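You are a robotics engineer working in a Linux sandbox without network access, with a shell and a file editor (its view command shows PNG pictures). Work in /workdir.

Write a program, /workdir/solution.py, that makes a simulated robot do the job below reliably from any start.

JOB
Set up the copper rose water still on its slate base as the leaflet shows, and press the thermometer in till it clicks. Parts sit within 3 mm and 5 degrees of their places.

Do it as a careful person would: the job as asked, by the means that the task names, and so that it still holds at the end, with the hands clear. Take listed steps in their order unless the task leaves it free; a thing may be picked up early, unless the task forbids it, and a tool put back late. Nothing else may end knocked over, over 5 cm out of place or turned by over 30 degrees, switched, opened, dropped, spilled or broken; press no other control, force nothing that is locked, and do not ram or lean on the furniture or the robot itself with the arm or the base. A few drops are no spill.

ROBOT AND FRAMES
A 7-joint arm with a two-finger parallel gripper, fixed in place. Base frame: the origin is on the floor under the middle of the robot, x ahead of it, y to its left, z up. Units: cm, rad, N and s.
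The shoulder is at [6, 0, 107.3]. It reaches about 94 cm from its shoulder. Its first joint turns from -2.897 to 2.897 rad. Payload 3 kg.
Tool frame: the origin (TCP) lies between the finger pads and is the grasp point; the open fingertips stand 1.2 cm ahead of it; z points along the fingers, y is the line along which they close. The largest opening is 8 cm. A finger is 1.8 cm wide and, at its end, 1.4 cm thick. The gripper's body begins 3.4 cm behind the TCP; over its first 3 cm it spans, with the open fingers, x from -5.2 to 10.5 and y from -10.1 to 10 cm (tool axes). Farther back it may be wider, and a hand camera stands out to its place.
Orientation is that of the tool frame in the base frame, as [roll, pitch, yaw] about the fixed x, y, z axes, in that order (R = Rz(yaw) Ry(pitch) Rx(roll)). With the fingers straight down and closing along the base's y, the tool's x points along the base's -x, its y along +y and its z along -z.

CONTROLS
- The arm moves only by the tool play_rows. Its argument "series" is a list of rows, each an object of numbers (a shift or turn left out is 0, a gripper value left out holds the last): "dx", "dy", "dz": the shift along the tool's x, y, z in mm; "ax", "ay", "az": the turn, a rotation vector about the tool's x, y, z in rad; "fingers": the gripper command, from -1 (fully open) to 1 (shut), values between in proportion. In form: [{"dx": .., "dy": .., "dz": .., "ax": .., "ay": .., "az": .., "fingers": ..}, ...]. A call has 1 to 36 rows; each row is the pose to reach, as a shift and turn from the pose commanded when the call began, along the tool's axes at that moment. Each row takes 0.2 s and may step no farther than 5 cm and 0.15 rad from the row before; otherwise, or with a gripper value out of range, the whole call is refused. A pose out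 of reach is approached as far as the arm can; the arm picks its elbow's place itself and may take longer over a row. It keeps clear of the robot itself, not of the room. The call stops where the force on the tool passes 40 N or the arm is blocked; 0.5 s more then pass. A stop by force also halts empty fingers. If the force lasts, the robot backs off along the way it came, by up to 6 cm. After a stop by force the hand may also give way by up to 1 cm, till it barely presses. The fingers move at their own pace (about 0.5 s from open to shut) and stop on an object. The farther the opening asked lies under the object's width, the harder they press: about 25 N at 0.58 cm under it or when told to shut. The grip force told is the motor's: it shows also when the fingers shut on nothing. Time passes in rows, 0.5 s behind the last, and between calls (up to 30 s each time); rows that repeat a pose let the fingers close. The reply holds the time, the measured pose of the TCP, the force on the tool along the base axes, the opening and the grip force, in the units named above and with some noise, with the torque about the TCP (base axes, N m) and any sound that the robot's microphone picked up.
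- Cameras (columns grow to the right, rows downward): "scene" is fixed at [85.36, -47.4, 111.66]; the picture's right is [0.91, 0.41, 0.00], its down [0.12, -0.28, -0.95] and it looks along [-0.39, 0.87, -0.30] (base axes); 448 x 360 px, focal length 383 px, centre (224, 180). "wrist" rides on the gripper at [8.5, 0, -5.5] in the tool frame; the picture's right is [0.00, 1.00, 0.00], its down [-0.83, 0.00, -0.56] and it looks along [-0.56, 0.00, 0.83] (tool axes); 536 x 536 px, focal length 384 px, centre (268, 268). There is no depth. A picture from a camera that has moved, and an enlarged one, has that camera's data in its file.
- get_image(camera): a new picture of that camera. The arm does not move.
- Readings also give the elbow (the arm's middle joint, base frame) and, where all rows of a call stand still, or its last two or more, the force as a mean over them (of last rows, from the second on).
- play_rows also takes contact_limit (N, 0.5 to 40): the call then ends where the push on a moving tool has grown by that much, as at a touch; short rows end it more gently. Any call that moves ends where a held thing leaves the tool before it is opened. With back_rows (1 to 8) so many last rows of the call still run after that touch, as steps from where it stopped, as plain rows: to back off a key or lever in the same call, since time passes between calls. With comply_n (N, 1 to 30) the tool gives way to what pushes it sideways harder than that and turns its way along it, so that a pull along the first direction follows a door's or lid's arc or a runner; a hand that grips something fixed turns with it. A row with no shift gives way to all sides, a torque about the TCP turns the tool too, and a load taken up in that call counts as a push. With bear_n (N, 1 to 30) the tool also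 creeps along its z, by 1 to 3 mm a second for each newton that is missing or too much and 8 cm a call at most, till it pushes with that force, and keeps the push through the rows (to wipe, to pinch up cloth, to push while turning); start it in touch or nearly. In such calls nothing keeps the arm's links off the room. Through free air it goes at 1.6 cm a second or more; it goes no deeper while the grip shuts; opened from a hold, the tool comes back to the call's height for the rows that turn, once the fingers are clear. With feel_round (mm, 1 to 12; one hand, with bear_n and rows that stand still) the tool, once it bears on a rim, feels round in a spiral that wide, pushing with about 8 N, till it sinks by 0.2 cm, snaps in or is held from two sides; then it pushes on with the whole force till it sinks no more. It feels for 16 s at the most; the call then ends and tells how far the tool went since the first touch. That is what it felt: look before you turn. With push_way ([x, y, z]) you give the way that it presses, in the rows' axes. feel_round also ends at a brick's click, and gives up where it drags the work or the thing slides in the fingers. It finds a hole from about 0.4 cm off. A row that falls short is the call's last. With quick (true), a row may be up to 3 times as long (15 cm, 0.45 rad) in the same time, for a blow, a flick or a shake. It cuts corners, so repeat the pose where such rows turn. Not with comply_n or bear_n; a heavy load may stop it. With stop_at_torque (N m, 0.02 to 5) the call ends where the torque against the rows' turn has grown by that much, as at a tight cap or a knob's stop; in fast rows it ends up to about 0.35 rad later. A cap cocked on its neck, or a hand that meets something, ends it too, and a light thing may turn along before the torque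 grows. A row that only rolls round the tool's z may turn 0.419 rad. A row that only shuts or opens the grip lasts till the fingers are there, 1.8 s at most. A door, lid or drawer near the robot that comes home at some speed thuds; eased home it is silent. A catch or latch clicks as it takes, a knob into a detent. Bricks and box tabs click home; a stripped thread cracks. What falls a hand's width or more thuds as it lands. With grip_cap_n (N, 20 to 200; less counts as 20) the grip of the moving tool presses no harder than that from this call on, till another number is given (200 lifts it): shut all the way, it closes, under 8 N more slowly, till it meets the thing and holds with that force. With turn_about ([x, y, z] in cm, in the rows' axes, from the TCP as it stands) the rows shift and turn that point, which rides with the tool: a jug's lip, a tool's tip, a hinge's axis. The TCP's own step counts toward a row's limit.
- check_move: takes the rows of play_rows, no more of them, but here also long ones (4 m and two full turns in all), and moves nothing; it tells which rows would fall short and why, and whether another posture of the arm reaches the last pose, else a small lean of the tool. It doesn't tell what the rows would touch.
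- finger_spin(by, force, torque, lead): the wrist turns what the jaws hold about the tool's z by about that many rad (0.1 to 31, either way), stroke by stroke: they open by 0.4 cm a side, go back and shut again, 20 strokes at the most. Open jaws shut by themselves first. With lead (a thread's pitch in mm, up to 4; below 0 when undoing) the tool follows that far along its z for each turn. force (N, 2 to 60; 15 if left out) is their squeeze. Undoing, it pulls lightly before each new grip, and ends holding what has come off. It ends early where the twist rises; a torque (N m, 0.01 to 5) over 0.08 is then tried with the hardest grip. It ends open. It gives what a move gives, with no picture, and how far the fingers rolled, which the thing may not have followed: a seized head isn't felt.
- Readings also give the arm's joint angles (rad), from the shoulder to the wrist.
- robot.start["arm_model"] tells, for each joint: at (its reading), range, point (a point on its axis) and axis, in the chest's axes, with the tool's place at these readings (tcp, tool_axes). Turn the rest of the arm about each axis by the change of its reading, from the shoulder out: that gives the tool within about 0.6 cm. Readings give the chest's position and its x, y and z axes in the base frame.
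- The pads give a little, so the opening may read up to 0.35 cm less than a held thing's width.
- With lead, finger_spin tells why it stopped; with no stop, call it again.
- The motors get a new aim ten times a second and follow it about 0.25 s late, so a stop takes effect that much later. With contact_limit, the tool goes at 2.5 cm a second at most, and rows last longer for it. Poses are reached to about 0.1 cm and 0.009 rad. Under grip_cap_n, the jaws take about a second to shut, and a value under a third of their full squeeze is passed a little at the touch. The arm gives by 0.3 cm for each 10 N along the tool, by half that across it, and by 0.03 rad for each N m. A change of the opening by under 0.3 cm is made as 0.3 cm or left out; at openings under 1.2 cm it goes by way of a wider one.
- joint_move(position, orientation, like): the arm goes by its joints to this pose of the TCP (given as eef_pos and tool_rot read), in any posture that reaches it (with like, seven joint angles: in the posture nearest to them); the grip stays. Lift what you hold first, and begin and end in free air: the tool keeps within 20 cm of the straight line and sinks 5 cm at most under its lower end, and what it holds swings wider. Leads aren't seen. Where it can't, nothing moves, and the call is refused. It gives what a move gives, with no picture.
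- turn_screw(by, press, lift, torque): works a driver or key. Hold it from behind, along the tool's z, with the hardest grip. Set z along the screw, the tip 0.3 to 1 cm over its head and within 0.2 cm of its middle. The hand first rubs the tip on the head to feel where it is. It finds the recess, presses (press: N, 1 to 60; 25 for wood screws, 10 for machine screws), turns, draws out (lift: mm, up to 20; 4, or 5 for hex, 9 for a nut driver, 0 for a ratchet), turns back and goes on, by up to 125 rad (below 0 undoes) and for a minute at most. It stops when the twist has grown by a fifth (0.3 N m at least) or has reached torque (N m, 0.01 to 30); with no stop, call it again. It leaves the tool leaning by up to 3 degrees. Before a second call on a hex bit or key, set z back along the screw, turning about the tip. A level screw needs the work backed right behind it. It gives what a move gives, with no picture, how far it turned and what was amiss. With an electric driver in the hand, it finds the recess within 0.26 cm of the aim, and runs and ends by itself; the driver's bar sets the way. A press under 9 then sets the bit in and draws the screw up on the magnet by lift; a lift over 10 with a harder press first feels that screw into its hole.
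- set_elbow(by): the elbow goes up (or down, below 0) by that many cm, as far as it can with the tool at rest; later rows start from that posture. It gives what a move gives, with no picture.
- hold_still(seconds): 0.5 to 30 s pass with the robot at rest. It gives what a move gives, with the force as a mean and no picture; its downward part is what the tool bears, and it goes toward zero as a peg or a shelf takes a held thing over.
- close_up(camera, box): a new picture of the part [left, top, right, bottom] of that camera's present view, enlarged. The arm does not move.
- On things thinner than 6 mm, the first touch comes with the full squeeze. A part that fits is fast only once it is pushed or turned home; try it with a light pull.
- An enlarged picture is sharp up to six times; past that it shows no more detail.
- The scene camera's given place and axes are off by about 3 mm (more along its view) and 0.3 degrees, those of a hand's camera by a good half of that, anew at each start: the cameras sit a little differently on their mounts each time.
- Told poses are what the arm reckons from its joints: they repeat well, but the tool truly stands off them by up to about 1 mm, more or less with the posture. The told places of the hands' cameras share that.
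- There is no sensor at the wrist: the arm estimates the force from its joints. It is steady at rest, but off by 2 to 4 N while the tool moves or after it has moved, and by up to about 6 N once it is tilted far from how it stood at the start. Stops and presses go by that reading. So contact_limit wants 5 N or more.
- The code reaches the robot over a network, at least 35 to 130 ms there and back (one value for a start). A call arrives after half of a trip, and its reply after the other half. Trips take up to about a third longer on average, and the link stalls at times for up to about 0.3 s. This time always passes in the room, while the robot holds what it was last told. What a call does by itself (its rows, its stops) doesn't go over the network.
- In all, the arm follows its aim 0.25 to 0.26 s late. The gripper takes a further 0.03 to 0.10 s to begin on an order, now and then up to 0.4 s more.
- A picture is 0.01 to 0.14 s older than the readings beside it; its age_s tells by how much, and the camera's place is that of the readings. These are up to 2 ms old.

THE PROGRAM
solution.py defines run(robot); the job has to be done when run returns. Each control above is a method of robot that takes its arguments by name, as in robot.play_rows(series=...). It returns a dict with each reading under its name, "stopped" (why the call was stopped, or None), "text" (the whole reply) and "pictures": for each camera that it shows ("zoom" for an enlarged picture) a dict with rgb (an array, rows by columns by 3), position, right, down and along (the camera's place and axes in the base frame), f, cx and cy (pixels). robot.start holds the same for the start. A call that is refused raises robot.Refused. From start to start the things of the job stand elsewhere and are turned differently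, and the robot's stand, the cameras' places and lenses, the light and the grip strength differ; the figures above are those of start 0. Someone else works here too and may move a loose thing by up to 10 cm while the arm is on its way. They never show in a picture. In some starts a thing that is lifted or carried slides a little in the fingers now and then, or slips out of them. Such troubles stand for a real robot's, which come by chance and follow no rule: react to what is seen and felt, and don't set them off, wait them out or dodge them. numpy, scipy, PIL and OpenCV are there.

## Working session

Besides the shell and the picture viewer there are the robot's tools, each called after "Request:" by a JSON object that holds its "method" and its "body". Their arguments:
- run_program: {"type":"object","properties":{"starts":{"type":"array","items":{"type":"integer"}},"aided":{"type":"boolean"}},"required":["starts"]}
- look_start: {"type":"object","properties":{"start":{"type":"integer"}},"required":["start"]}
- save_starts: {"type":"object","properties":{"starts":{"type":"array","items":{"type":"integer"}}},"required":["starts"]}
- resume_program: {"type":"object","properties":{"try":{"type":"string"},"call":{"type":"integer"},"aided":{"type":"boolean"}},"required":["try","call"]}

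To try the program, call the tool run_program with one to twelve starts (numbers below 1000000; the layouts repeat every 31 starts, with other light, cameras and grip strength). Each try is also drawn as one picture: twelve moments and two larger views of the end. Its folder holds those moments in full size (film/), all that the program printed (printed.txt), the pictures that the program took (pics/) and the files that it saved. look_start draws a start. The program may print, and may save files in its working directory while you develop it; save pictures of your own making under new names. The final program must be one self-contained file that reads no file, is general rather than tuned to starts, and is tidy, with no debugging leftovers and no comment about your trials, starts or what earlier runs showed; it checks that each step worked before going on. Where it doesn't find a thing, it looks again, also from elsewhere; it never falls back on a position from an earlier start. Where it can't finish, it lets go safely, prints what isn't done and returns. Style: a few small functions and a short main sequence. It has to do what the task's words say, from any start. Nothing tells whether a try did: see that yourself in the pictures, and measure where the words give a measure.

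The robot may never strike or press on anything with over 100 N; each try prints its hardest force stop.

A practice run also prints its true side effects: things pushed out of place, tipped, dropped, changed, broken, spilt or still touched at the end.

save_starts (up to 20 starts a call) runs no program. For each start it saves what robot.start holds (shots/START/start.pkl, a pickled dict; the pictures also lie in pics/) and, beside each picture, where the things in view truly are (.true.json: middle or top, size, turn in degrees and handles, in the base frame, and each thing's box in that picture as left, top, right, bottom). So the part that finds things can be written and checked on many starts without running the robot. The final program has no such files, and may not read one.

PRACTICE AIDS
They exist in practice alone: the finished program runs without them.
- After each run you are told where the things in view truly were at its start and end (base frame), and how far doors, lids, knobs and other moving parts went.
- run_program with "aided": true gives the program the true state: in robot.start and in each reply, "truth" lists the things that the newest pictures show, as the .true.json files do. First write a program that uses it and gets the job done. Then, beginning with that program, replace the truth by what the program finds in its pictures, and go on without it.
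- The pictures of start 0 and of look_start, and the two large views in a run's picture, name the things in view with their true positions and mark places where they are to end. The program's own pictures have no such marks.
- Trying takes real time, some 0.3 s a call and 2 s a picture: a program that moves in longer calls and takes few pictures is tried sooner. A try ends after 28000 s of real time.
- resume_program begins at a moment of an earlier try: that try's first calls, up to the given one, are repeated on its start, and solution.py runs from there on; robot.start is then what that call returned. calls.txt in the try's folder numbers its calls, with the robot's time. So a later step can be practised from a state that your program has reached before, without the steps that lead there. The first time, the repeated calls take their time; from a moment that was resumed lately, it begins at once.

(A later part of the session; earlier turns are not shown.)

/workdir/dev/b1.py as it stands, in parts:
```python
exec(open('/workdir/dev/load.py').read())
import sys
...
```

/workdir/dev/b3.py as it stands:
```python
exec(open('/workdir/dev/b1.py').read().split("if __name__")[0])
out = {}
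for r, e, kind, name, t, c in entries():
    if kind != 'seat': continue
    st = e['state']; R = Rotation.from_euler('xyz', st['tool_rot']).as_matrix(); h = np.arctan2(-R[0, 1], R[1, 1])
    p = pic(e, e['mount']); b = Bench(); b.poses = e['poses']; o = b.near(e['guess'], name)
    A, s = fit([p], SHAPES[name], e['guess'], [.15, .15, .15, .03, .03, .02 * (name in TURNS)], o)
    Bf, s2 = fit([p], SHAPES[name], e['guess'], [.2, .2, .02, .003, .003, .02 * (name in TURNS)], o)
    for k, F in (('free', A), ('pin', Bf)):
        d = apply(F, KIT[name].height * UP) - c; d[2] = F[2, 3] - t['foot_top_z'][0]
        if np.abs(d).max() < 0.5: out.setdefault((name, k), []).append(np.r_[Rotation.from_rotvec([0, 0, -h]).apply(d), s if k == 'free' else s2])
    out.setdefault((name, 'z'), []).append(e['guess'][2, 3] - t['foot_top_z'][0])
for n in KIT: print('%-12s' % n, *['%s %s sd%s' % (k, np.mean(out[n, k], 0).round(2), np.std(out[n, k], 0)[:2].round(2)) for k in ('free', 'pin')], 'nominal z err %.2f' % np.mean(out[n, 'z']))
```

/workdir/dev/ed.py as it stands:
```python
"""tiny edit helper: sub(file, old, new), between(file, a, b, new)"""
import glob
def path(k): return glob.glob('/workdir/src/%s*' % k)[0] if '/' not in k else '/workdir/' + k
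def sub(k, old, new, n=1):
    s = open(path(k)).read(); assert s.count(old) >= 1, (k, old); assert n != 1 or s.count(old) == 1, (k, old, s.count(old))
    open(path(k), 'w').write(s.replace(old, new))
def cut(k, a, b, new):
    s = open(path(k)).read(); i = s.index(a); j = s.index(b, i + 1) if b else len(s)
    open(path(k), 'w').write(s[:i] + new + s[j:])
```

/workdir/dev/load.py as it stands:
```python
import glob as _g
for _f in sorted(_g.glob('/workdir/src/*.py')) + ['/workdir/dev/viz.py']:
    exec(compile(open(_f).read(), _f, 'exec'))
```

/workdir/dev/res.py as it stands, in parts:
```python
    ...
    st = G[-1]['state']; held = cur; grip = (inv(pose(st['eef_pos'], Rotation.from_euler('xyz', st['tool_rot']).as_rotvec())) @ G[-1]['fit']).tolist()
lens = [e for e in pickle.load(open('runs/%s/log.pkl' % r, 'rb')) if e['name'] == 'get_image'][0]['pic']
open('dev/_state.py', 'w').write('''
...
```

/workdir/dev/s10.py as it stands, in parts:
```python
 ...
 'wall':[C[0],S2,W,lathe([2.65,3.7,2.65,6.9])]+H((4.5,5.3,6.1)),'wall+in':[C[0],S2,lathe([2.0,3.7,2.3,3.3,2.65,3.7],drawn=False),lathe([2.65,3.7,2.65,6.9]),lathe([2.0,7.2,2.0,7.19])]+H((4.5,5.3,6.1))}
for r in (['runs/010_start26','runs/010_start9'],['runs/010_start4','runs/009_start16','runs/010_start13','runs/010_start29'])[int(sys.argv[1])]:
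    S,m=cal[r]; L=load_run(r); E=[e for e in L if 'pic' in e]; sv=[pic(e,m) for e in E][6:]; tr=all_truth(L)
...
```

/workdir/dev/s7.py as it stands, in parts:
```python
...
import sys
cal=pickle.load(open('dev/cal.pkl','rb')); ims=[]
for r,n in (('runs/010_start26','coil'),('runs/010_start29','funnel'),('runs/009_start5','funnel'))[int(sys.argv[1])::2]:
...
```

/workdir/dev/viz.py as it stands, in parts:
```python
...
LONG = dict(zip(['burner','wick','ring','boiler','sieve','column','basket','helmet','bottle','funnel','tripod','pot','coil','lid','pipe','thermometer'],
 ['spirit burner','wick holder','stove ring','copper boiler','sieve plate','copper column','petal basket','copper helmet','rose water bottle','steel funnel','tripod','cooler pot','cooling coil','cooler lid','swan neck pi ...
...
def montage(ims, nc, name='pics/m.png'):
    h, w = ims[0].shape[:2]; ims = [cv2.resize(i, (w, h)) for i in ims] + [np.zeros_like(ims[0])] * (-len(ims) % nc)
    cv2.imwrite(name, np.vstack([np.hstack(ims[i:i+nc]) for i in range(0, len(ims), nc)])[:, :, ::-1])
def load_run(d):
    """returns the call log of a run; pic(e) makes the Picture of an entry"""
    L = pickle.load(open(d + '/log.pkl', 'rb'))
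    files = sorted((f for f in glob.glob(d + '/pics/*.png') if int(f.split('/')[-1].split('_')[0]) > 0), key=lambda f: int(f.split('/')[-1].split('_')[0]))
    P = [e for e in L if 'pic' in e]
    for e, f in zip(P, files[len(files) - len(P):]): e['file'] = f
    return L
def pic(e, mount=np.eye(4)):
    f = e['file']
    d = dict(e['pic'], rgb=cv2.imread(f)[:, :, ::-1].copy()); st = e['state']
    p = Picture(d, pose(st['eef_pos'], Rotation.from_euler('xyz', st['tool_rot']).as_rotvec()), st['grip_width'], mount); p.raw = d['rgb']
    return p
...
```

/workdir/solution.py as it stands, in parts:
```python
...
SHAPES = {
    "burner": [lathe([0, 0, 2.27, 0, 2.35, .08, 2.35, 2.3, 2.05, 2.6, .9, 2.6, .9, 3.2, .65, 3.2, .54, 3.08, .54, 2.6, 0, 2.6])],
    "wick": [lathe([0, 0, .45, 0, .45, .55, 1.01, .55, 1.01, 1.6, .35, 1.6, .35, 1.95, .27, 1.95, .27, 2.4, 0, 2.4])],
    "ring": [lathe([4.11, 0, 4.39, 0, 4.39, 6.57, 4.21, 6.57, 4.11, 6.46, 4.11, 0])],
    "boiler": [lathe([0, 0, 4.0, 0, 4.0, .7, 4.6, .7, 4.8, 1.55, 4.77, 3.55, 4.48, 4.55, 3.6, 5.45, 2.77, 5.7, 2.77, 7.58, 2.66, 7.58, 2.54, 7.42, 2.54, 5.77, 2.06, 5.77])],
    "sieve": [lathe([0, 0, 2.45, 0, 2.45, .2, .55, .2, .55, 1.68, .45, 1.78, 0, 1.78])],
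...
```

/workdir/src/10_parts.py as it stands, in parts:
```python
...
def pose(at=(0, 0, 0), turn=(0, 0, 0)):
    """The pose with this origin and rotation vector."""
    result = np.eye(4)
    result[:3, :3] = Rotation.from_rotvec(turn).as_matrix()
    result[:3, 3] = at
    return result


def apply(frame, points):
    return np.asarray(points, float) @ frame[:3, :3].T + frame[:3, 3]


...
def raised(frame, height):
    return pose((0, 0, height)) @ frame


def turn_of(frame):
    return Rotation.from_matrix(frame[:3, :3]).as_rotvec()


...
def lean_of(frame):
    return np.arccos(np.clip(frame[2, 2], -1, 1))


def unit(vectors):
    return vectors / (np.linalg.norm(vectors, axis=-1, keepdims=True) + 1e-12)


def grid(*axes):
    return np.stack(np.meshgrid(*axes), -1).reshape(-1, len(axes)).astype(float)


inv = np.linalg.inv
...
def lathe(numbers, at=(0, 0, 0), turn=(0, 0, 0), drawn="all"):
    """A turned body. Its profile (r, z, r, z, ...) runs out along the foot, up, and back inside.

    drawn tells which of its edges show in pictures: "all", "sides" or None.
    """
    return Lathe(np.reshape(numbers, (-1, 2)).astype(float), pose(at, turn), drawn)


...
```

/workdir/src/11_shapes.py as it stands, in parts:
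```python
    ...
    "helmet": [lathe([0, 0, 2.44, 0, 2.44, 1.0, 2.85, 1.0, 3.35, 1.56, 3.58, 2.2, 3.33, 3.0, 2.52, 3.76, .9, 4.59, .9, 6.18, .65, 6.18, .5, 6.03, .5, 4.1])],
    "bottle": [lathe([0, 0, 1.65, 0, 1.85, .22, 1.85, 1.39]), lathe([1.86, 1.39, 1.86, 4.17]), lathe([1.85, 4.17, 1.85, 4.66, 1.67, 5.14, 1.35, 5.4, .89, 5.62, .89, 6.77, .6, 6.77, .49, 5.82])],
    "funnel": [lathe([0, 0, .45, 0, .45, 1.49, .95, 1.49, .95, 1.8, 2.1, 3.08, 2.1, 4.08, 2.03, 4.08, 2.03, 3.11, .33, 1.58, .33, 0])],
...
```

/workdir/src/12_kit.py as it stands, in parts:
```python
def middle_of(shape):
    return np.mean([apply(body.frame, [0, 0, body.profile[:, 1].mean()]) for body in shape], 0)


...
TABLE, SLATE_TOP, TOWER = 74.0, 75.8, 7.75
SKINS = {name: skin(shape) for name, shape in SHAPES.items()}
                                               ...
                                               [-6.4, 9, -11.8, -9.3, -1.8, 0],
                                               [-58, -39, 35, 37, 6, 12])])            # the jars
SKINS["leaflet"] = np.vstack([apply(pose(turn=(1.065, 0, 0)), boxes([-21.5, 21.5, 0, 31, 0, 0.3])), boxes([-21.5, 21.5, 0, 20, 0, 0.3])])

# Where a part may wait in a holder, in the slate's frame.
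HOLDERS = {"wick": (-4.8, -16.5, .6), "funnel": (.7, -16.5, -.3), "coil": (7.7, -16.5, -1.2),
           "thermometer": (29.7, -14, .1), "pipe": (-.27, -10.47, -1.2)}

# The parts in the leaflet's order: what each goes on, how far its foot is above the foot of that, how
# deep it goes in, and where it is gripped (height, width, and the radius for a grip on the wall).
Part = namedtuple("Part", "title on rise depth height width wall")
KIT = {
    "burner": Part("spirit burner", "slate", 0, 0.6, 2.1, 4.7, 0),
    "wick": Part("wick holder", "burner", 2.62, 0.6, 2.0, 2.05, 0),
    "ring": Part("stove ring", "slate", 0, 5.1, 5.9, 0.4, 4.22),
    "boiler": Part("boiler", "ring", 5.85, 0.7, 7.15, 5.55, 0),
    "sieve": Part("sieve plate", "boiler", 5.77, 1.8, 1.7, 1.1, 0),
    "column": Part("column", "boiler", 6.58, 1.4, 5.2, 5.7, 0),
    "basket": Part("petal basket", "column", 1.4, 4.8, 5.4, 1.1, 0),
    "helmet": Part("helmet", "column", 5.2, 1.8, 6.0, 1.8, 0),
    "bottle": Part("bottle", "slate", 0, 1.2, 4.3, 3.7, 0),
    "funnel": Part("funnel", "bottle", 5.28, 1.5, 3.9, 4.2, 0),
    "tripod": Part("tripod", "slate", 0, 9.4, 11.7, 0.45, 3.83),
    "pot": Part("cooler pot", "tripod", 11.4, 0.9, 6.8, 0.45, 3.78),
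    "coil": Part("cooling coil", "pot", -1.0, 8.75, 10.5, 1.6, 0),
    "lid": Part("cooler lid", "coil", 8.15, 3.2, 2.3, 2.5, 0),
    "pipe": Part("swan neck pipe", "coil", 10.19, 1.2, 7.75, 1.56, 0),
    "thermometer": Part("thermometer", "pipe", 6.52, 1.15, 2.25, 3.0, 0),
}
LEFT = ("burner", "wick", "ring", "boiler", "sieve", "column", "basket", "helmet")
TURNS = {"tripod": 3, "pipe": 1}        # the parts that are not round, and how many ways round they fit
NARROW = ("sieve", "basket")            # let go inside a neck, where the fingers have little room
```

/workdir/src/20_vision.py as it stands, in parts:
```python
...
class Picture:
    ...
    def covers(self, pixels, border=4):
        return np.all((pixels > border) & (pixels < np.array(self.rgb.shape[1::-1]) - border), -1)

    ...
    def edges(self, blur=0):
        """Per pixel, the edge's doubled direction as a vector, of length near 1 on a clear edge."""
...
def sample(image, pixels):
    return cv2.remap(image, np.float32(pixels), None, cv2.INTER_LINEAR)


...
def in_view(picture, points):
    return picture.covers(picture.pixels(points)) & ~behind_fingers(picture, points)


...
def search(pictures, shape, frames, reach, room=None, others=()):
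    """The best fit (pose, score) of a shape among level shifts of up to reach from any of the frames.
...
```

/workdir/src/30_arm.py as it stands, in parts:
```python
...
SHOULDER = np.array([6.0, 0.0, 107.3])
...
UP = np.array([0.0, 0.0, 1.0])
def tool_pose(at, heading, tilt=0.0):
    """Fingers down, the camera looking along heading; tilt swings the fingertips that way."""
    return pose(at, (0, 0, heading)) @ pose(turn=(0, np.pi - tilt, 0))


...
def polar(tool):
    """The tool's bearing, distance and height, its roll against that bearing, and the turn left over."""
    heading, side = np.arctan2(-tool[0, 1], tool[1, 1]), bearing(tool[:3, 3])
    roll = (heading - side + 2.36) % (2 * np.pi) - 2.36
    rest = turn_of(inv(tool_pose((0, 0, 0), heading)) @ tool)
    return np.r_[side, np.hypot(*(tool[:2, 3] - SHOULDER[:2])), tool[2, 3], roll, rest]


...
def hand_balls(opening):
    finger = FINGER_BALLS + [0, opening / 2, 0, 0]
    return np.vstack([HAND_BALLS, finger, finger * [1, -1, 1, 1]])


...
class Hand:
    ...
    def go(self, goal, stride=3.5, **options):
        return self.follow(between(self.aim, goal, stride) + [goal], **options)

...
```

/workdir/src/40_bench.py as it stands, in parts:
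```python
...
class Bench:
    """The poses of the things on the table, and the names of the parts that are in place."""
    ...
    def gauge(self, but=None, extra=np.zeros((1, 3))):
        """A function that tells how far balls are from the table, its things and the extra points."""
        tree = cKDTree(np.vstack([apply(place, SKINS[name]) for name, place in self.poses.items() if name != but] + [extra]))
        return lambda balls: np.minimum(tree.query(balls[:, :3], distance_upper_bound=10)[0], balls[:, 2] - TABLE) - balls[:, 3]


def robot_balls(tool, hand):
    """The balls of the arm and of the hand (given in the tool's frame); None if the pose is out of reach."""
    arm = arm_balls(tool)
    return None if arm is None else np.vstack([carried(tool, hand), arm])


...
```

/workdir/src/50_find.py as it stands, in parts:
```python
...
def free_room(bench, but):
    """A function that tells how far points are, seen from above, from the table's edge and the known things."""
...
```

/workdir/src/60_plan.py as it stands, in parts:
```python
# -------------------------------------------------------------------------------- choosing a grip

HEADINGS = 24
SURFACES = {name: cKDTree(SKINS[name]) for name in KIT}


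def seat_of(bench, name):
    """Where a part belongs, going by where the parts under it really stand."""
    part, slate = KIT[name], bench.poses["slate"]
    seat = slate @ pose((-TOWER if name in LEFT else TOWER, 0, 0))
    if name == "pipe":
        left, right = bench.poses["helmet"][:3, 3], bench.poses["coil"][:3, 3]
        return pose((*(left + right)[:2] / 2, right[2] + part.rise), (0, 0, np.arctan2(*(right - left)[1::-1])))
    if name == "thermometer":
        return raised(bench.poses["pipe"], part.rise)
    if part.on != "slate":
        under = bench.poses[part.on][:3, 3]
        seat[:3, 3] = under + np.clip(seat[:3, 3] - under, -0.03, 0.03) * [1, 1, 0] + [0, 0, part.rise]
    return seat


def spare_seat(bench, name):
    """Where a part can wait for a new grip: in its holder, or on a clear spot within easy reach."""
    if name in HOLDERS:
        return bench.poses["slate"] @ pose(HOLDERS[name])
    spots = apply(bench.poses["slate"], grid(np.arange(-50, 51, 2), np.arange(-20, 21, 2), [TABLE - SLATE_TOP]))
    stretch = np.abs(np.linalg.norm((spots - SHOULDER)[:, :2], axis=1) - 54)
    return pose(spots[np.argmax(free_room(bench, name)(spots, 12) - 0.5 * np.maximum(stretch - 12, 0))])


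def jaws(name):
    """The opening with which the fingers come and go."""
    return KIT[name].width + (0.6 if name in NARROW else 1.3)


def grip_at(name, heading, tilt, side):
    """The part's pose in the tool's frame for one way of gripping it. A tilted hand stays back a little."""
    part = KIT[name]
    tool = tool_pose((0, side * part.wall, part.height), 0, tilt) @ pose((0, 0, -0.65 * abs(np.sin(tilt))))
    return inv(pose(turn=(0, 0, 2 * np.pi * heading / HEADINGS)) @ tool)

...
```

```bash
cd /workdir && cp -r src /tmp/src_015
python3 - <<'EOF'
import sys; sys.path.insert(0, '/workdir/dev')
from ed import *
sub('11', "[lathe([0, 0, 1.65, 0, 1.85, .22, 1.85, 1.39]), lathe([1.86, 1.39, 1.86, 4.17]), lathe([1.85, 4.17, 1.85, 4.66,", "[lathe([0, 0, 1.65, 0, 1.86, .22, 1.86, 1.39]), lathe([1.87, 1.39, 1.87, 4.17]), lathe([1.86, 4.17, 1.86, 4.66,")
cut('12', "# Where a part may wait", None, '''# Where a part may wait in a holder, in the slate's frame.
HOLDERS = {"wick": (-4.8, -16.5, .6), "funnel": (.7, -16.5, -.3), "coil": (7.7, -16.5, -1.2),
           "thermometer": (29.7, -14, .1), "pipe": (-.27, -10.47, -1.2)}

# A place to hold a part: the height of the pads' middle, the width there, the radius if it is a wall
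# that is pinched, and how much wider the fingers stand as they come and go.
Hold = namedtuple("Hold", "height width wall slack", defaults=(0, 1.3))

# The parts in the leaflet's order: what each goes on, how far its foot is above the foot of that, how
# deep it goes in, and where to hold it. A second hold serves for turning it over.
Part = namedtuple("Part", "title on rise depth holds")
KIT = {
    "burner": Part("spirit burner", "slate", 0, 0.6, [Hold(1.8, 4.7), Hold(0.8, 4.7)]),
    "wick": Part("wick holder", "burner", 2.6, 0.6, [Hold(1.7, 2.05), Hold(1.0, 2.05)]),
    "ring": Part("stove ring", "slate", 0, 5.1, [Hold(5.6, 0.4, 4.22), Hold(1.0, 0.4, 4.22)]),
    "boiler": Part("boiler", "ring", 5.82, 0.7, [Hold(6.85, 5.55)]),
    "sieve": Part("sieve plate", "boiler", 5.78, 1.8, [Hold(1.4, 1.1, slack=0.6), Hold(0.1, 4.9)]),
    "column": Part("column", "boiler", 6.58, 1.4, [Hold(4.9, 5.7), Hold(2.0, 5.7)]),
    "basket": Part("petal basket", "column", 1.4, 4.8, [Hold(5.1, 1.1, slack=0.6), Hold(1.6, 4.9)]),
    "helmet": Part("helmet", "column", 5.2, 1.8, [Hold(5.7, 1.8), Hold(0.0, 4.9)]),
    "bottle": Part("bottle", "slate", 0, 1.2, [Hold(4.0, 3.7), Hold(1.5, 3.7)]),
    "funnel": Part("funnel", "bottle", 5.3, 1.5, [Hold(3.6, 4.2), Hold(3.0, 4.2)]),
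    "tripod": Part("tripod", "slate", 0, 9.4, [Hold(11.4, 0.45, 3.83)]),
    "pot": Part("cooler pot", "tripod", 11.4, 0.9, [Hold(6.5, 0.45, 3.78), Hold(0.0, 7.15, slack=0.85)]),
    "coil": Part("cooling coil", "pot", -0.96, 8.75, [Hold(10.2, 1.6), Hold(5.3, 5.2)]),
    "lid": Part("cooler lid", "coil", 8.15, 3.2, [Hold(2.0, 2.5), Hold(-0.4, 7.1, slack=0.9)]),
    "pipe": Part("swan neck pipe", "coil", 10.16, 1.2, [Hold(7.45, 1.56)]),
    "thermometer": Part("thermometer", "pipe", 6.6, 1.1, [Hold(1.95, 3.0), Hold(1.5, 3.0)]),
}
LEFT = ("burner", "wick", "ring", "boiler", "sieve", "column", "basket", "helmet")
TURNS = {"tripod": 3, "pipe": 1}        # the parts that are not round, and how many ways round they fit
''')
open('/workdir/src/60_plan.py', 'w').write('''# -------------------------------------------------------------------------------- choosing a grip

HEADINGS = 24
SURFACES = {name: cKDTree(SKINS[name]) for name in KIT}

Grip = namedtuple("Grip", "part hold")      # the part's pose in the tool's frame, and where it is held


def seat_of(bench, name):
    """Where a part belongs: between its place in the leaflet and where the part under it was seen."""
    part = KIT[name]
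    seat = bench.poses["slate"] @ pose((-TOWER if name in LEFT else TOWER, 0, 0))
    if name == "pipe":
        left, right = bench.poses["helmet"][:3, 3], bench.poses["coil"][:3, 3]
        return pose((*(left + right)[:2] / 2, right[2] + part.rise), (0, 0, np.arctan2(*(right - left)[1::-1])))
    if name == "thermometer":
        return raised(bench.poses["pipe"], part.rise)
    if part.on != "slate":
        under = bench.poses[part.on][:3, 3]
        seat[:3, 3] = under + (seat[:3, 3] - under) * [0.4, 0.4, 0] + [0, 0, part.rise]
    return seat


def spare_seat(bench, name, lean):
    """A clear spot within easy reach, with the part tipped up from how it lies till it leans so much."""
    spots = apply(bench.poses["slate"], grid(np.arange(-50, 51, 2), np.arange(-20, 21, 2), [TABLE - SLATE_TOP]))
    stretch = np.abs(np.linalg.norm((spots - SHOULDER)[:, :2], axis=1) - 54)
    spot = spots[np.argmax(free_room(bench, name)(spots, 12) - 0.5 * np.maximum(stretch - 12, 0))]
    frame = bench.poses[name]
    return resting(name, pose(turn=unit(np.cross(frame[:3, 2], UP)) * (lean_of(frame) - lean)) @ frame, spot)


def turned(seat, count=HEADINGS):
    """The seat, turned about the vertical in count steps."""
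    return [pose(seat[:3, 3], (0, 0, 2 * np.pi * k / count)) @ pose(-seat[:3, 3]) @ seat for k in range(count)]


def jaws(hold):
    return hold.width + hold.slack


def grips_at(hold, tilt, side, shift):
    """The grips all round a part, with the hand tilted from its axis and the pads shifted out and up."""
    tool = tool_pose((-shift[0] * np.sign(tilt), side * hold.wall, hold.height + shift[1]), 0, tilt) @ pose((0, 0, -0.3))
    return [Grip(inv(pose(turn=(0, 0, 2 * np.pi * k / HEADINGS)) @ tool), hold) for k in range(HEADINGS)]


def backed(frame, grip, distance):
    """The tool's pose with the open fingers this far off a part at frame."""
    way = unit(0.1 * UP - np.sign(grip.part[2, 2]) * frame[:3, 2]) if grip.hold.wall else UP
    return pose(distance * way) @ frame @ inv(grip.part)


def awkwardness(name, frame, grip, gaps):
    """How hard it is to bring the hand to this grip on a part at frame; infinite if it can't be done."""
    tool, hand, cost = frame @ inv(grip.part), hand_balls(jaws(grip.hold)), 0.0
    if tool[2, 2] > -0.35:
        return np.inf
    for distance in (0, 1.5, 3.5, 6, 9):
        balls = robot_balls(backed(frame, grip, distance), hand)
        if balls is None:
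            return np.inf
        room = gaps(balls) / np.minimum(1.5 * balls[:, 3], 3)
        own = SURFACES[name].query(apply(inv(frame), balls[:, :3]), distance_upper_bound=3)[0] - balls[:, 3]
        if min(room.min(), own.min()) < 0.1:
            return np.inf
        cost += np.sum(np.maximum(1 - room, 0) ** 2 * np.minimum(balls[:, 3], 3))
    return cost + 0.1 * (polar(tool)[3] - 0.3) ** 2 + 3 * (1 + tool[2, 2])


def best_seat(name, seats, grip, gaps):
    """The cost of the seat that best suits a part held in this grip, and that seat."""
    return min(((awkwardness(name, seat, grip, gaps), seat) for seat in seats), key=lambda pair: pair[0])


def choose_grip(bench, name, seats, holds):
    """The grip that can best both pick the part and bring it to one of the seats, or None."""
    frame, gaps, least, best = bench.poses[name], bench.gauge(name), np.inf, None
    alike = name not in TURNS and lean_of(seats[0]) < 0.01      # every heading suits the seats equally well
    ways = [(6 * tilt ** 2 + 3 * sum(shift), hold, tilt, side, shift)
            for hold in holds for tilt in np.radians(np.arange(-170, 171, 10)) for side in ((1, -1) if hold.wall else (0,))
            for shift in ((0, 0), (0, 0.35), (0.45, 0), (0.45, 0.35))[:4 if tilt else 1]]
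    for penalty, *way in sorted(ways, key=lambda way: way[0]):
        if least < penalty + 3:
            break
        picks = sorted(((penalty + awkwardness(name, frame, grip, gaps), grip) for grip in grips_at(*way)), key=lambda pair: pair[0])
        for cost, grip in picks[:1 if alike else None]:
            if cost < least and (cost := cost + best_seat(name, seats, grip, gaps)[0]) < least:
                least, best = cost, grip
    return best


''')
sub('10', '''def turn_of(frame):''', '''def resting(name, frame, spot):
    """A part turned as in frame, with its middle over spot and its lowest point level with it."""
    points = apply(frame, SKINS[name])
    return pose(spot - [*apply(frame, middle_of(SHAPES[name]))[:2], points[:, 2].min()]) @ frame


def turn_of(frame):''')
# move resting() next to the kit
s = open(path('10')).read(); i = s.index('def resting'); j = s.index('def turn_of'); block = s[i:j]; open(path('10'), 'w').write(s[:i] + s[j:])
open(path('12'), 'a').write('\n\n' + block.rstrip() + '\n\n')
EOF
sed -n 1,40p dev/p1.py; python3 - <<'EOF'
import pickle,glob
for r,n in (('015_start8','dial thermometer'),('014_start4','petal basket'),('010_start26','cooling coil'),('010_start29','steel funnel'),('009_start5','steel funnel')):
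    L=pickle.load(open('/workdir/runs/%s/log.pkl'%r,'rb'))
    T=[(e['n'],x) for e in L if e['truth'] for x in e['truth'] if x['name']==n]
    print(r,len(L),T[-1])
EOF
```

```text
exec(open('/workdir/dev/top.py').read().split("if __name__")[0])
import sys
def bench_of(i):
    S,t=start(i); b=Bench(); T=true_pose(t['swan neck pipe']); T[2,3]=75.8; b.poses['slate']=T@pose((.27,10.47,0))
    for n,l in LONG.items():
        if l not in t: print(i,'missing',n); continue
        x=t[l]; F=true_pose(x)
        if x['tilt']>10:
            h=max(bd.profile[:,1].max() for bd in SHAPES[n]); a={5:-2.3,29:1.,26:2.4}[i]
            F=pose(x['centre'][:2]+[74+(2.64 if n=='coil' else 2.04*np.cos(1.075)+.45*np.sin(1.075))],(0,0,a))@pose(turn=(0,np.radians(x['tilt']),0))@pose((0,0,-h/2))
        elif n not in TURNS: F=pose(F[:3,3],(0,0,bearing(F[:3,3])))
        b.poses[n]=F
    ys=[apply(inv(b.poses['slate']),p[:3,3]) for n,p in b.poses.items()]
    b.poses['leaflet']=b.poses['slate']@pose((0,max([20]+[q[1]+6 for q in ys if abs(q[0])<18]),-1.8))
    if any(abs(q[0])>=18 and abs(q[0])<26 and q[1]>15 for q in ys): b.poses['leaflet']=b.poses['leaflet']@pose((0,8,0))
    return b
if __name__=='__main__':
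  for i in range(int(sys.argv[1]),31,2):
    b=bench_of(i); line=''; t0=time.time()
    for n in KIT:
        if n not in b.poses: b.poses[n]=seat_of(b,n); continue
        seat=seat_of(b,n); c,g=choose_grip(b,n,seat)
        tilt=np.degrees(np.pi-lean_of(inv(g))) if g is not None else 0
        if c>6 or tilt>1: line+=' %s(r%.0f) c%.0f t%.0f;'%(n,np.hypot(*(b.poses[n][:2,3]-SHOULDER[:2])),c,tilt)
        b.poses[n]=seat
    print(i,line,'%.0fs'%(time.time()-t0),flush=True)
015_start8 310 (307, {'name': 'dial thermometer', 'centre': [82.5, 13.0, 75.5], 'size': [3.0, 3.0, 2.7], 'yaw': -129.0, 'tilt': 90, 'foot_top_z': [73.7, 77.3]})
014_start4 238 (235, {'name': 'petal basket', 'centre': [-0.6, 47.8, 76.5], 'size': [4.9, 4.9, 5.6], 'yaw': -118.0, 'tilt': 90, 'foot_top_z': [73.7, 79.2]})
010_start26 28 (28, {'name': 'cooling coil', 'centre': [41.8, 7.0, 76.4], 'size': [5.3, 5.3, 11.4], 'yaw': 25.0, 'tilt': 90, 'foot_top_z': [73.0, 79.9]})
010_start29 28 (28, {'name': 'steel funnel', 'centre': [44.7, -1.1, 75.3], 'size': [4.2, 4.2, 4.1], 'yaw': 33.0, 'tilt': 61, 'foot_top_z': [72.1, 78.6]})
009_start5 28 (28, {'name': 'steel funnel', 'centre': [50.8, 28.6, 75.3], 'size': [4.2, 4.2, 4.1], 'yaw': -156.0, 'tilt': 61, 'foot_top_z': [71.8, 78.9]})
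```

```bash
cd /workdir && cat dev/s7.py | head -30; cat > dev/f1.py <<'EOF'
exec(open('/workdir/dev/load.py').read())
def strays(pictures, bench, spots):
    """Among the spots, those where the pictures show more than the known things: the plainest first."""
    known = np.vstack([apply(place, SKINS[name]) for name, place in bench.poses.items()])
    x, y, z = apply(inv(bench.poses["slate"]), known).T
    known = known[(np.abs(x) > 13.4) | (np.abs(y) > 5.7) | (z > 0.05)]
    total, count = np.zeros(len(spots)), np.zeros(len(spots))
    for picture in pictures:
        scale = picture.focal / (picture.camera[2, 3] - TABLE)
        pixels = picture.pixels(known)
        free = np.ones(picture.rgb.shape[:2], np.float32)
        free[tuple(pixels[picture.covers(pixels, 0)].astype(int).T[::-1])] = 0
        free = cv2.erode(free, np.ones((2 * int(0.55 * scale) + 1,) * 2))
        busy = free * (np.linalg.norm(picture.edges(1.3), axis=2) > 0.4)
        picture.dbg = np.dstack([busy, free * .3, busy * 0])
        found = sample(cv2.GaussianBlur(np.dstack([busy, free]), (0, 0), 1.2 * scale), picture.pixels(spots)[None])[0]
        seen = np.all([in_view(picture, spots + shift) for shift in grid([-2, 2], [-2, 2], [0])], 0)
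        total, count = total + seen * found[:, 0], count + seen * found[:, 1]
    merit, peaks = total / (count + 0.5), []
    while len(peaks) < 6 and merit.max() > 0.01:
        peaks.append((spots[merit.argmax()], merit.max()))
        merit[np.linalg.norm(spots - peaks[-1][0], axis=1) < 5] = 0
    return peaks
ims = []
for r, name in (('015_start8', 'thermometer'), ('014_start4', 'basket'), ('010_start26', 'coil'), ('010_start29', 'funnel'), ('009_start5', 'funnel'), ('010_start25', 'sieve'), ('009_start16', 'wick')):
    L = load_run('runs/' + r); b = Bench(); t0 = time.time()
    if r[:3] in ('009', '010'):
        cal = pickle.load(open('dev/cal.pkl', 'rb')); k = [k for k in cal if r in k or k in r][0]; mount = cal[k][1]
        b.poses = pickle.load(open('runs/%s/poses.pkl' % r, 'rb')); P = [pic(e, mount) for e in L if e['tag'] == 'survey' and 'pic' in e]
    else:
        S = [e for e in L if 'poses' in e][-1]; b.poses = dict(S['poses']); P = [pic(e, S['mount']) for e in L if e['name'] == 'get_image' and e['n'] > S['n']]
    b.poses.pop(name, None)
    true = [x for e in L if e['truth'] for x in e['truth'] if x['name'] == LONG[name]][-1]['centre']
    spots = apply(b.poses['slate'], grid(np.arange(-62, 62), np.arange(-22.5, 36), [-0.3]))
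    pk = strays(P, b, spots)
    print(r, name, len(P), ['%.3f d%.1f (%.0f,%.0f)' % (m, np.hypot(*(s - true)[:2]), *apply(inv(b.poses['slate']), s)[:2]) for s, m in pk], '%.1fs' % (time.time() - t0))
    p = min(P, key=lambda p: np.linalg.norm(p.pixels(np.array(true, float)) - 268))
    if len(ims) < 8: ims += [p.raw, (p.dbg * 255).astype(np.uint8)]
montage(ims, 4)
EOF
python3 dev/f1.py
```

```text
exec(open('/workdir/dev/s1.py').read().split("if __name__")[0])
import sys
cal=pickle.load(open('dev/cal.pkl','rb')); ims=[]
for r,n in (('runs/010_start26','coil'),('runs/010_start29','funnel'),('runs/009_start5','funnel'))[int(sys.argv[1])::2]:
    S,m=cal[r]; L=load_run(r); E=[e for e in L if 'pic' in e]; sv=[pic(e,m) for e in E][6:]; tr=all_truth(L)
    x=[x for e in E for x in e['truth'] if x['name']==LONG[n]][-1]
    b=Bench(); b.poses=pickle.load(open(r+'/poses.pkl','rb')); b.poses.pop(n,None)
    c=np.array(x['centre'])
    F,s=find_upright(sv,b,n,tiles(S[:3,3],65)); print(r,'upright',s,F[:3,3],c)
    for spots in ([np.r_[c[:2],74]],[np.r_[c[:2]+.17,74]],tiles(S[:3,3],65)):
        t=time.time(); F,s=find_lying(sv,b,n,spots); print(n,s,F[:3,3],np.degrees(lean_of(F)),time.time()-t,flush=True)
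    b.poses[n]=F; pickle.dump(b.poses,open(r+'/poses.pkl','wb'))
015_start8 thermometer 2 ['0.328 d1.1 (42,11)', '0.079 d24.0 (30,-10)', '0.078 d29.9 (61,34)', '0.073 d32.0 (12,20)', '0.065 d20.2 (61,20)', '0.063 d25.4 (61,28)'] 0.2s
014_start4 basket 25 ['0.761 d24.4 (-3,-15)', '0.726 d19.9 (-8,-16)', '0.712 d13.0 (-15,-4)', '0.684 d20.7 (-13,6)', '0.678 d44.8 (18,-8)', '0.659 d7.1 (-33,-13)'] 2.0s
010_start26 coil 8 ['0.525 d53.9 (-31,-0)', '0.516 d40.9 (-15,2)', '0.462 d50.8 (-30,-6)', '0.459 d26.9 (-8,-16)', '0.449 d19.8 (19,-2)', '0.444 d30.9 (10,8)'] 0.5s
010_start29 funnel 8 ['0.504 d26.2 (-15,-0)', '0.460 d29.9 (-9,7)', '0.458 d12.1 (12,-22)', '0.452 d30.3 (23,-2)', '0.451 d37.4 (-37,-15)', '0.449 d30.4 (-15,5)'] 0.5s
009_start5 funnel 8 ['0.554 d50.8 (-33,8)', '0.532 d11.2 (21,-2)', '0.527 d38.1 (-23,-18)', '0.521 d32.7 (-15,4)', '0.519 d53.6 (-39,-6)', '0.493 d23.0 (-8,-16)'] 0.5s
010_start25 sieve 8 ['0.662 d45.3 (30,14)', '0.613 d10.4 (9,-13)', '0.594 d40.4 (-28,6)', '0.551 d24.8 (-16,-4)', '0.543 d49.3 (-46,-8)', '0.518 d45.3 (-30,12)'] 0.5s
009_start16 wick 8 ['0.643 d35.5 (-31,7)', '0.584 d28.7 (19,-1)', '0.577 d41.2 (-45,-8)', '0.564 d26.2 (-31,-18)', '0.548 d16.4 (-16,-5)', '0.543 d28.0 (-29,-3)'] 0.5s
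```

View /workdir/pics/m.png

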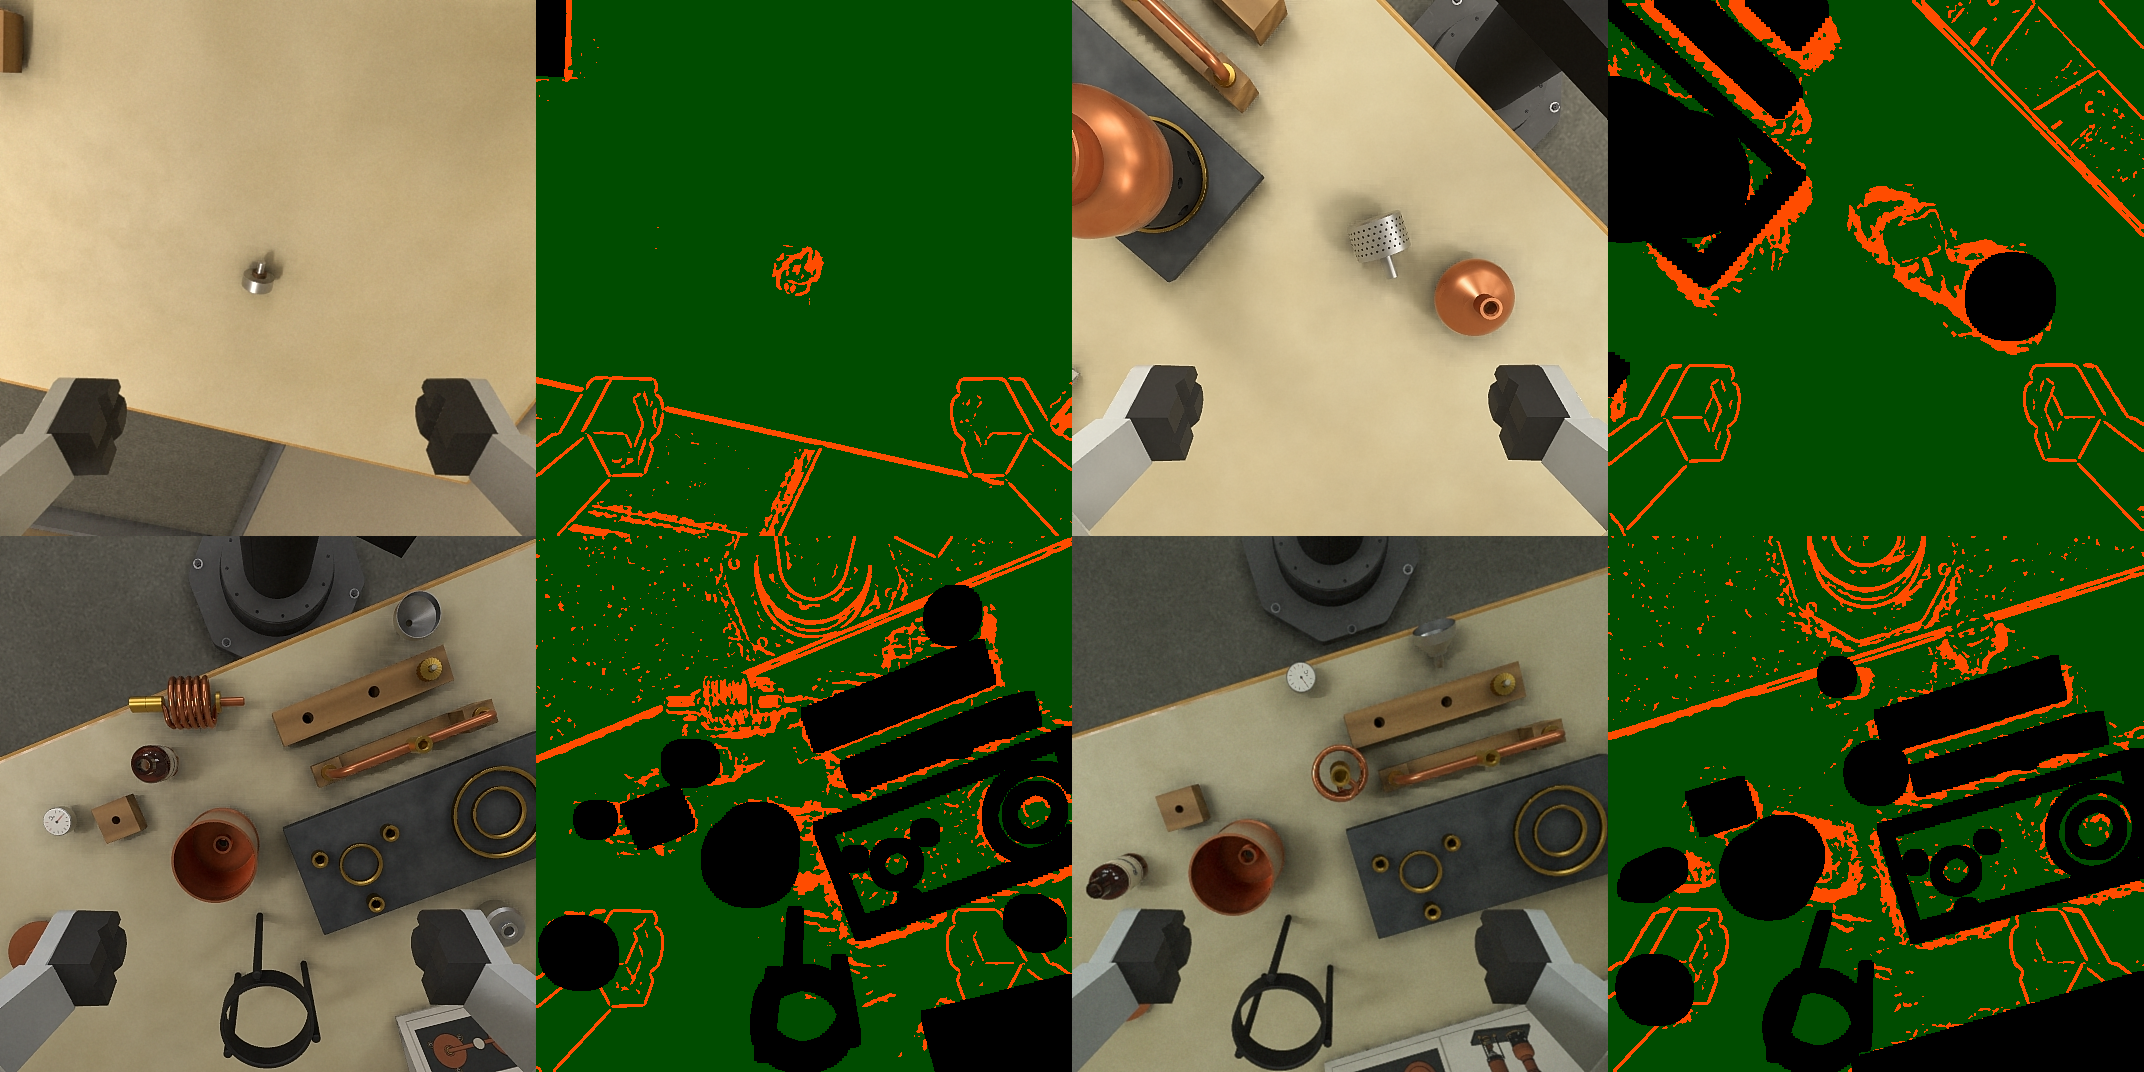

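```bash
cd /workdir && python3 - <<'EOF'
s = open('dev/f1.py').read()
i = s.index('def strays'); j = s.index('ims = []')
s = s[:i] + '''def strays(pictures, bench):
    """Spots on the table where the pictures show sharp detail that is no known thing: the plainest first."""
    slate, xs, ys = bench.poses["slate"], np.arange(-63.5, 63.5, 0.25), np.arange(-23.3, 40, 0.25)
    spots = apply(slate, grid(xs, ys, [TABLE - SLATE_TOP]))
    known = np.vstack([apply(place, SKINS[name]) for name, place in bench.poses.items()])
    known = known[np.any(np.abs(apply(inv(slate), known) + [0, 0, 1]) > [13.4, 5.7, 1.05], 1)]
    sums = np.zeros((len(ys), len(xs), 2))
    for picture in pictures:
        free, pixels = np.ones(picture.rgb.shape[:2], np.float32), picture.pixels(known)
        free[tuple(pixels[picture.covers(pixels, 0)].astype(int).T[::-1])] = 0
        free = cv2.erode(free, np.ones((int(1.4 * picture.focal / (picture.camera[2, 3] - TABLE)) | 1,) * 2))
        smooth = cv2.GaussianBlur(picture.rgb, (0, 0), 1.5)
        sharp = np.linalg.norm(picture.rgb - smooth, axis=2) > A + Bc * smooth.mean(2)
        picture.dbg = np.dstack([sharp * free, free * .3, free * 0])
        seen = np.all([in_view(picture, spots + shift) for shift in ([0, 0, 0], [0, 0, 2])], 0).reshape(len(ys), -1, 1)
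        sums += seen * sample(np.dstack([sharp * free, free]), picture.pixels(spots).reshape(len(ys), -1, 2))
    sums = cv2.GaussianBlur(sums, (0, 0), 5).reshape(-1, 2)
    merit, peaks = sums[:, 0] / (sums[:, 1] + 0.5), []
    while len(peaks) < 5 and merit.max() > 0.01:
        peaks.append((spots[merit.argmax()], merit.max()))
        merit[np.linalg.norm(spots - peaks[-1][0], axis=1) < 5] = 0
    return peaks
import sys; A, Bc = map(float, sys.argv[1:3])
''' + s[j:]
s = s.replace("pk = strays(P, b, spots)", "pk = strays(P, b)").replace("if len(ims) < 8: ims += [p.raw, (p.dbg * 255).astype(np.uint8)]", "ims += [(p.dbg * 255).astype(np.uint8)]")
open('dev/f1.py', 'w').write(s)
EOF
python3 dev/f1.py 3 0.03; python3 dev/f1.py 2.5 0.02
```

```text
015_start8 thermometer 2 ['0.318 d1.0 (44,11)', '0.033 d26.3 (29,-12)', '0.011 d35.7 (16,34)'] 0.5s
014_start4 basket 25 ['0.576 d54.1 (-54,38)', '0.567 d0.3 (-27,-9)', '0.542 d49.5 (-44,37)', '0.426 d53.6 (-49,40)', '0.352 d50.7 (-40,40)'] 4.7s
010_start26 coil 8 ['0.582 d1.0 (18,-23)', '0.564 d93.7 (-54,37)', '0.523 d86.1 (-44,37)', '0.460 d91.4 (-49,40)', '0.341 d98.8 (-59,40)'] 1.5s
010_start29 funnel 8 ['0.556 d80.8 (-55,38)', '0.538 d78.2 (-48,40)', '0.488 d73.4 (-44,37)', '0.326 d85.5 (-59,40)', '0.203 d73.6 (-40,40)'] 1.5s
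009_start5 funnel 8 ['0.574 d84.4 (-54,38)', '0.549 d80.0 (-47,40)', '0.493 d75.0 (-44,37)', '0.376 d1.1 (15,-10)', '0.260 d89.4 (-59,40)'] 1.5s
010_start25 sieve 8 ['0.581 d81.0 (-54,38)', '0.570 d0.2 (2,-21)', '0.557 d77.9 (-47,40)', '0.447 d72.9 (-43,37)', '0.363 d85.8 (-59,40)'] 1.5s
009_start16 wick 8 ['0.562 d75.7 (-55,40)', '0.490 d67.0 (-44,37)', '0.444 d72.5 (-50,40)', '0.394 d70.9 (-53,35)', '0.251 d66.3 (-40,40)'] 1.5s
015_start8 thermometer 2 ['0.372 d1.0 (44,11)', '0.052 d26.3 (29,-12)', '0.017 d35.7 (16,34)', '0.011 d40.3 (13,38)'] 0.4s
014_start4 basket 25 ['0.630 d0.3 (-27,-9)', '0.605 d53.8 (-54,37)', '0.578 d49.5 (-44,37)', '0.470 d53.6 (-49,40)', '0.425 d50.7 (-40,40)'] 4.6s
010_start26 coil 8 ['0.632 d1.0 (18,-23)', '0.601 d94.1 (-54,38)', '0.565 d86.1 (-44,37)', '0.491 d91.4 (-49,40)', '0.337 d99.0 (-59,40)'] 1.5s
010_start29 funnel 8 ['0.596 d81.3 (-55,38)', '0.583 d77.6 (-47,40)', '0.478 d72.6 (-43,37)', '0.275 d76.7 (-50,36)', '0.271 d85.8 (-60,40)'] 1.3s
009_start5 funnel 8 ['0.604 d84.4 (-54,38)', '0.592 d79.0 (-46,40)', '0.478 d74.0 (-42,37)', '0.441 d0.8 (15,-10)', '0.300 d89.4 (-59,40)'] 1.5s
010_start25 sieve 8 ['0.614 d0.2 (2,-21)', '0.608 d81.0 (-54,38)', '0.587 d77.5 (-46,40)', '0.453 d72.7 (-42,37)', '0.399 d85.8 (-59,40)'] 1.5s
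009_start16 wick 8 ['0.610 d75.5 (-55,40)', '0.546 d66.8 (-44,37)', '0.512 d71.5 (-49,40)', '0.459 d70.6 (-52,36)', '0.312 d63.9 (-39,37)'] 1.6s
```

```bash
cd /workdir && python3 - <<'EOF'
import sys; sys.path.insert(0, '/workdir/dev')
from ed import *
sub('12', "[-58, -39, 35, 37, 6, 12])])            # the jars", "[-61, -37, 34, 34.5, -1.8, 11],         # the jars\n                                               [-61, -37, 34, 42, -1.8, -1.5])])")
EOF
python3 dev/f1.py 2.5 0.02;  python3 dev/f1.py 1.8 0.015
```

```text
015_start8 thermometer 2 ['0.372 d1.0 (44,11)', '0.052 d26.3 (29,-12)', '0.017 d35.7 (16,34)', '0.011 d40.3 (13,38)'] 0.5s
014_start4 basket 25 ['0.630 d0.3 (-27,-9)', '0.271 d23.8 (-3,-9)', '0.217 d28.8 (2,-9)', '0.195 d31.4 (4,-15)', '0.161 d26.6 (-1,-15)'] 5.1s
010_start26 coil 8 ['0.632 d1.0 (18,-23)', '0.214 d4.2 (14,-20)', '0.139 d18.8 (1,-14)', '0.131 d14.2 (6,-14)', '0.126 d4.7 (22,-20)'] 1.6s
010_start29 funnel 8 ['0.161 d0.8 (-0,-21)', '0.155 d7.9 (1,-14)', '0.141 d13.8 (-0,-8)', '0.133 d8.5 (-4,-14)', '0.120 d10.2 (6,-14)'] 1.6s
009_start5 funnel 8 ['0.441 d0.8 (15,-10)', '0.160 d14.9 (-0,-8)', '0.149 d9.5 (6,-14)', '0.135 d14.2 (1,-14)', '0.128 d19.3 (-4,-14)'] 1.6s
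010_start25 sieve 8 ['0.614 d0.2 (2,-21)', '0.161 d13.0 (-1,-8)', '0.134 d7.1 (-1,-14)', '0.120 d7.0 (4,-14)', '0.108 d10.2 (-6,-14)'] 1.6s
009_start16 wick 8 ['0.231 d9.1 (-1,-8)', '0.178 d3.2 (-2,-14)', '0.177 d11.6 (6,-14)', '0.130 d3.8 (-7,-14)', '0.108 d24.1 (-15,5)'] 1.6s
015_start8 thermometer 2 ['0.431 d0.8 (44,11)', '0.069 d26.3 (29,-12)', '0.020 d35.7 (16,34)', '0.013 d40.3 (13,38)'] 0.4s
014_start4 basket 25 ['0.679 d0.3 (-27,-9)', '0.367 d24.6 (-2,-9)', '0.259 d29.6 (3,-9)', '0.227 d34.1 (7,-15)', '0.219 d27.5 (-0,-15)'] 5.1s
010_start26 coil 8 ['0.679 d1.1 (19,-23)', '0.283 d4.0 (15,-20)', '0.159 d17.2 (3,-14)', '0.154 d21.8 (-2,-14)', '0.152 d23.2 (-0,-8)'] 1.6s
010_start29 funnel 8 ['0.238 d1.1 (-0,-21)', '0.198 d8.4 (2,-14)', '0.196 d13.8 (-1,-8)', '0.178 d8.3 (-2,-14)', '0.148 d10.9 (8,-14)'] 1.6s
009_start5 funnel 8 ['0.500 d0.8 (15,-10)', '0.181 d14.9 (-0,-8)', '0.163 d9.2 (6,-14)', '0.150 d14.0 (1,-14)', '0.143 d31.5 (-15,0)'] 1.6s
010_start25 sieve 8 ['0.646 d0.5 (2,-21)', '0.199 d12.7 (-0,-8)', '0.156 d14.7 (-6,-8)', '0.150 d7.0 (-1,-14)', '0.132 d7.0 (4,-14)'] 1.5s
009_start16 wick 8 ['0.281 d9.1 (-1,-8)', '0.210 d3.9 (-2,-14)', '0.199 d11.8 (7,-14)', '0.163 d3.1 (-7,-14)', '0.154 d24.2 (-15,5)'] 1.6s
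```

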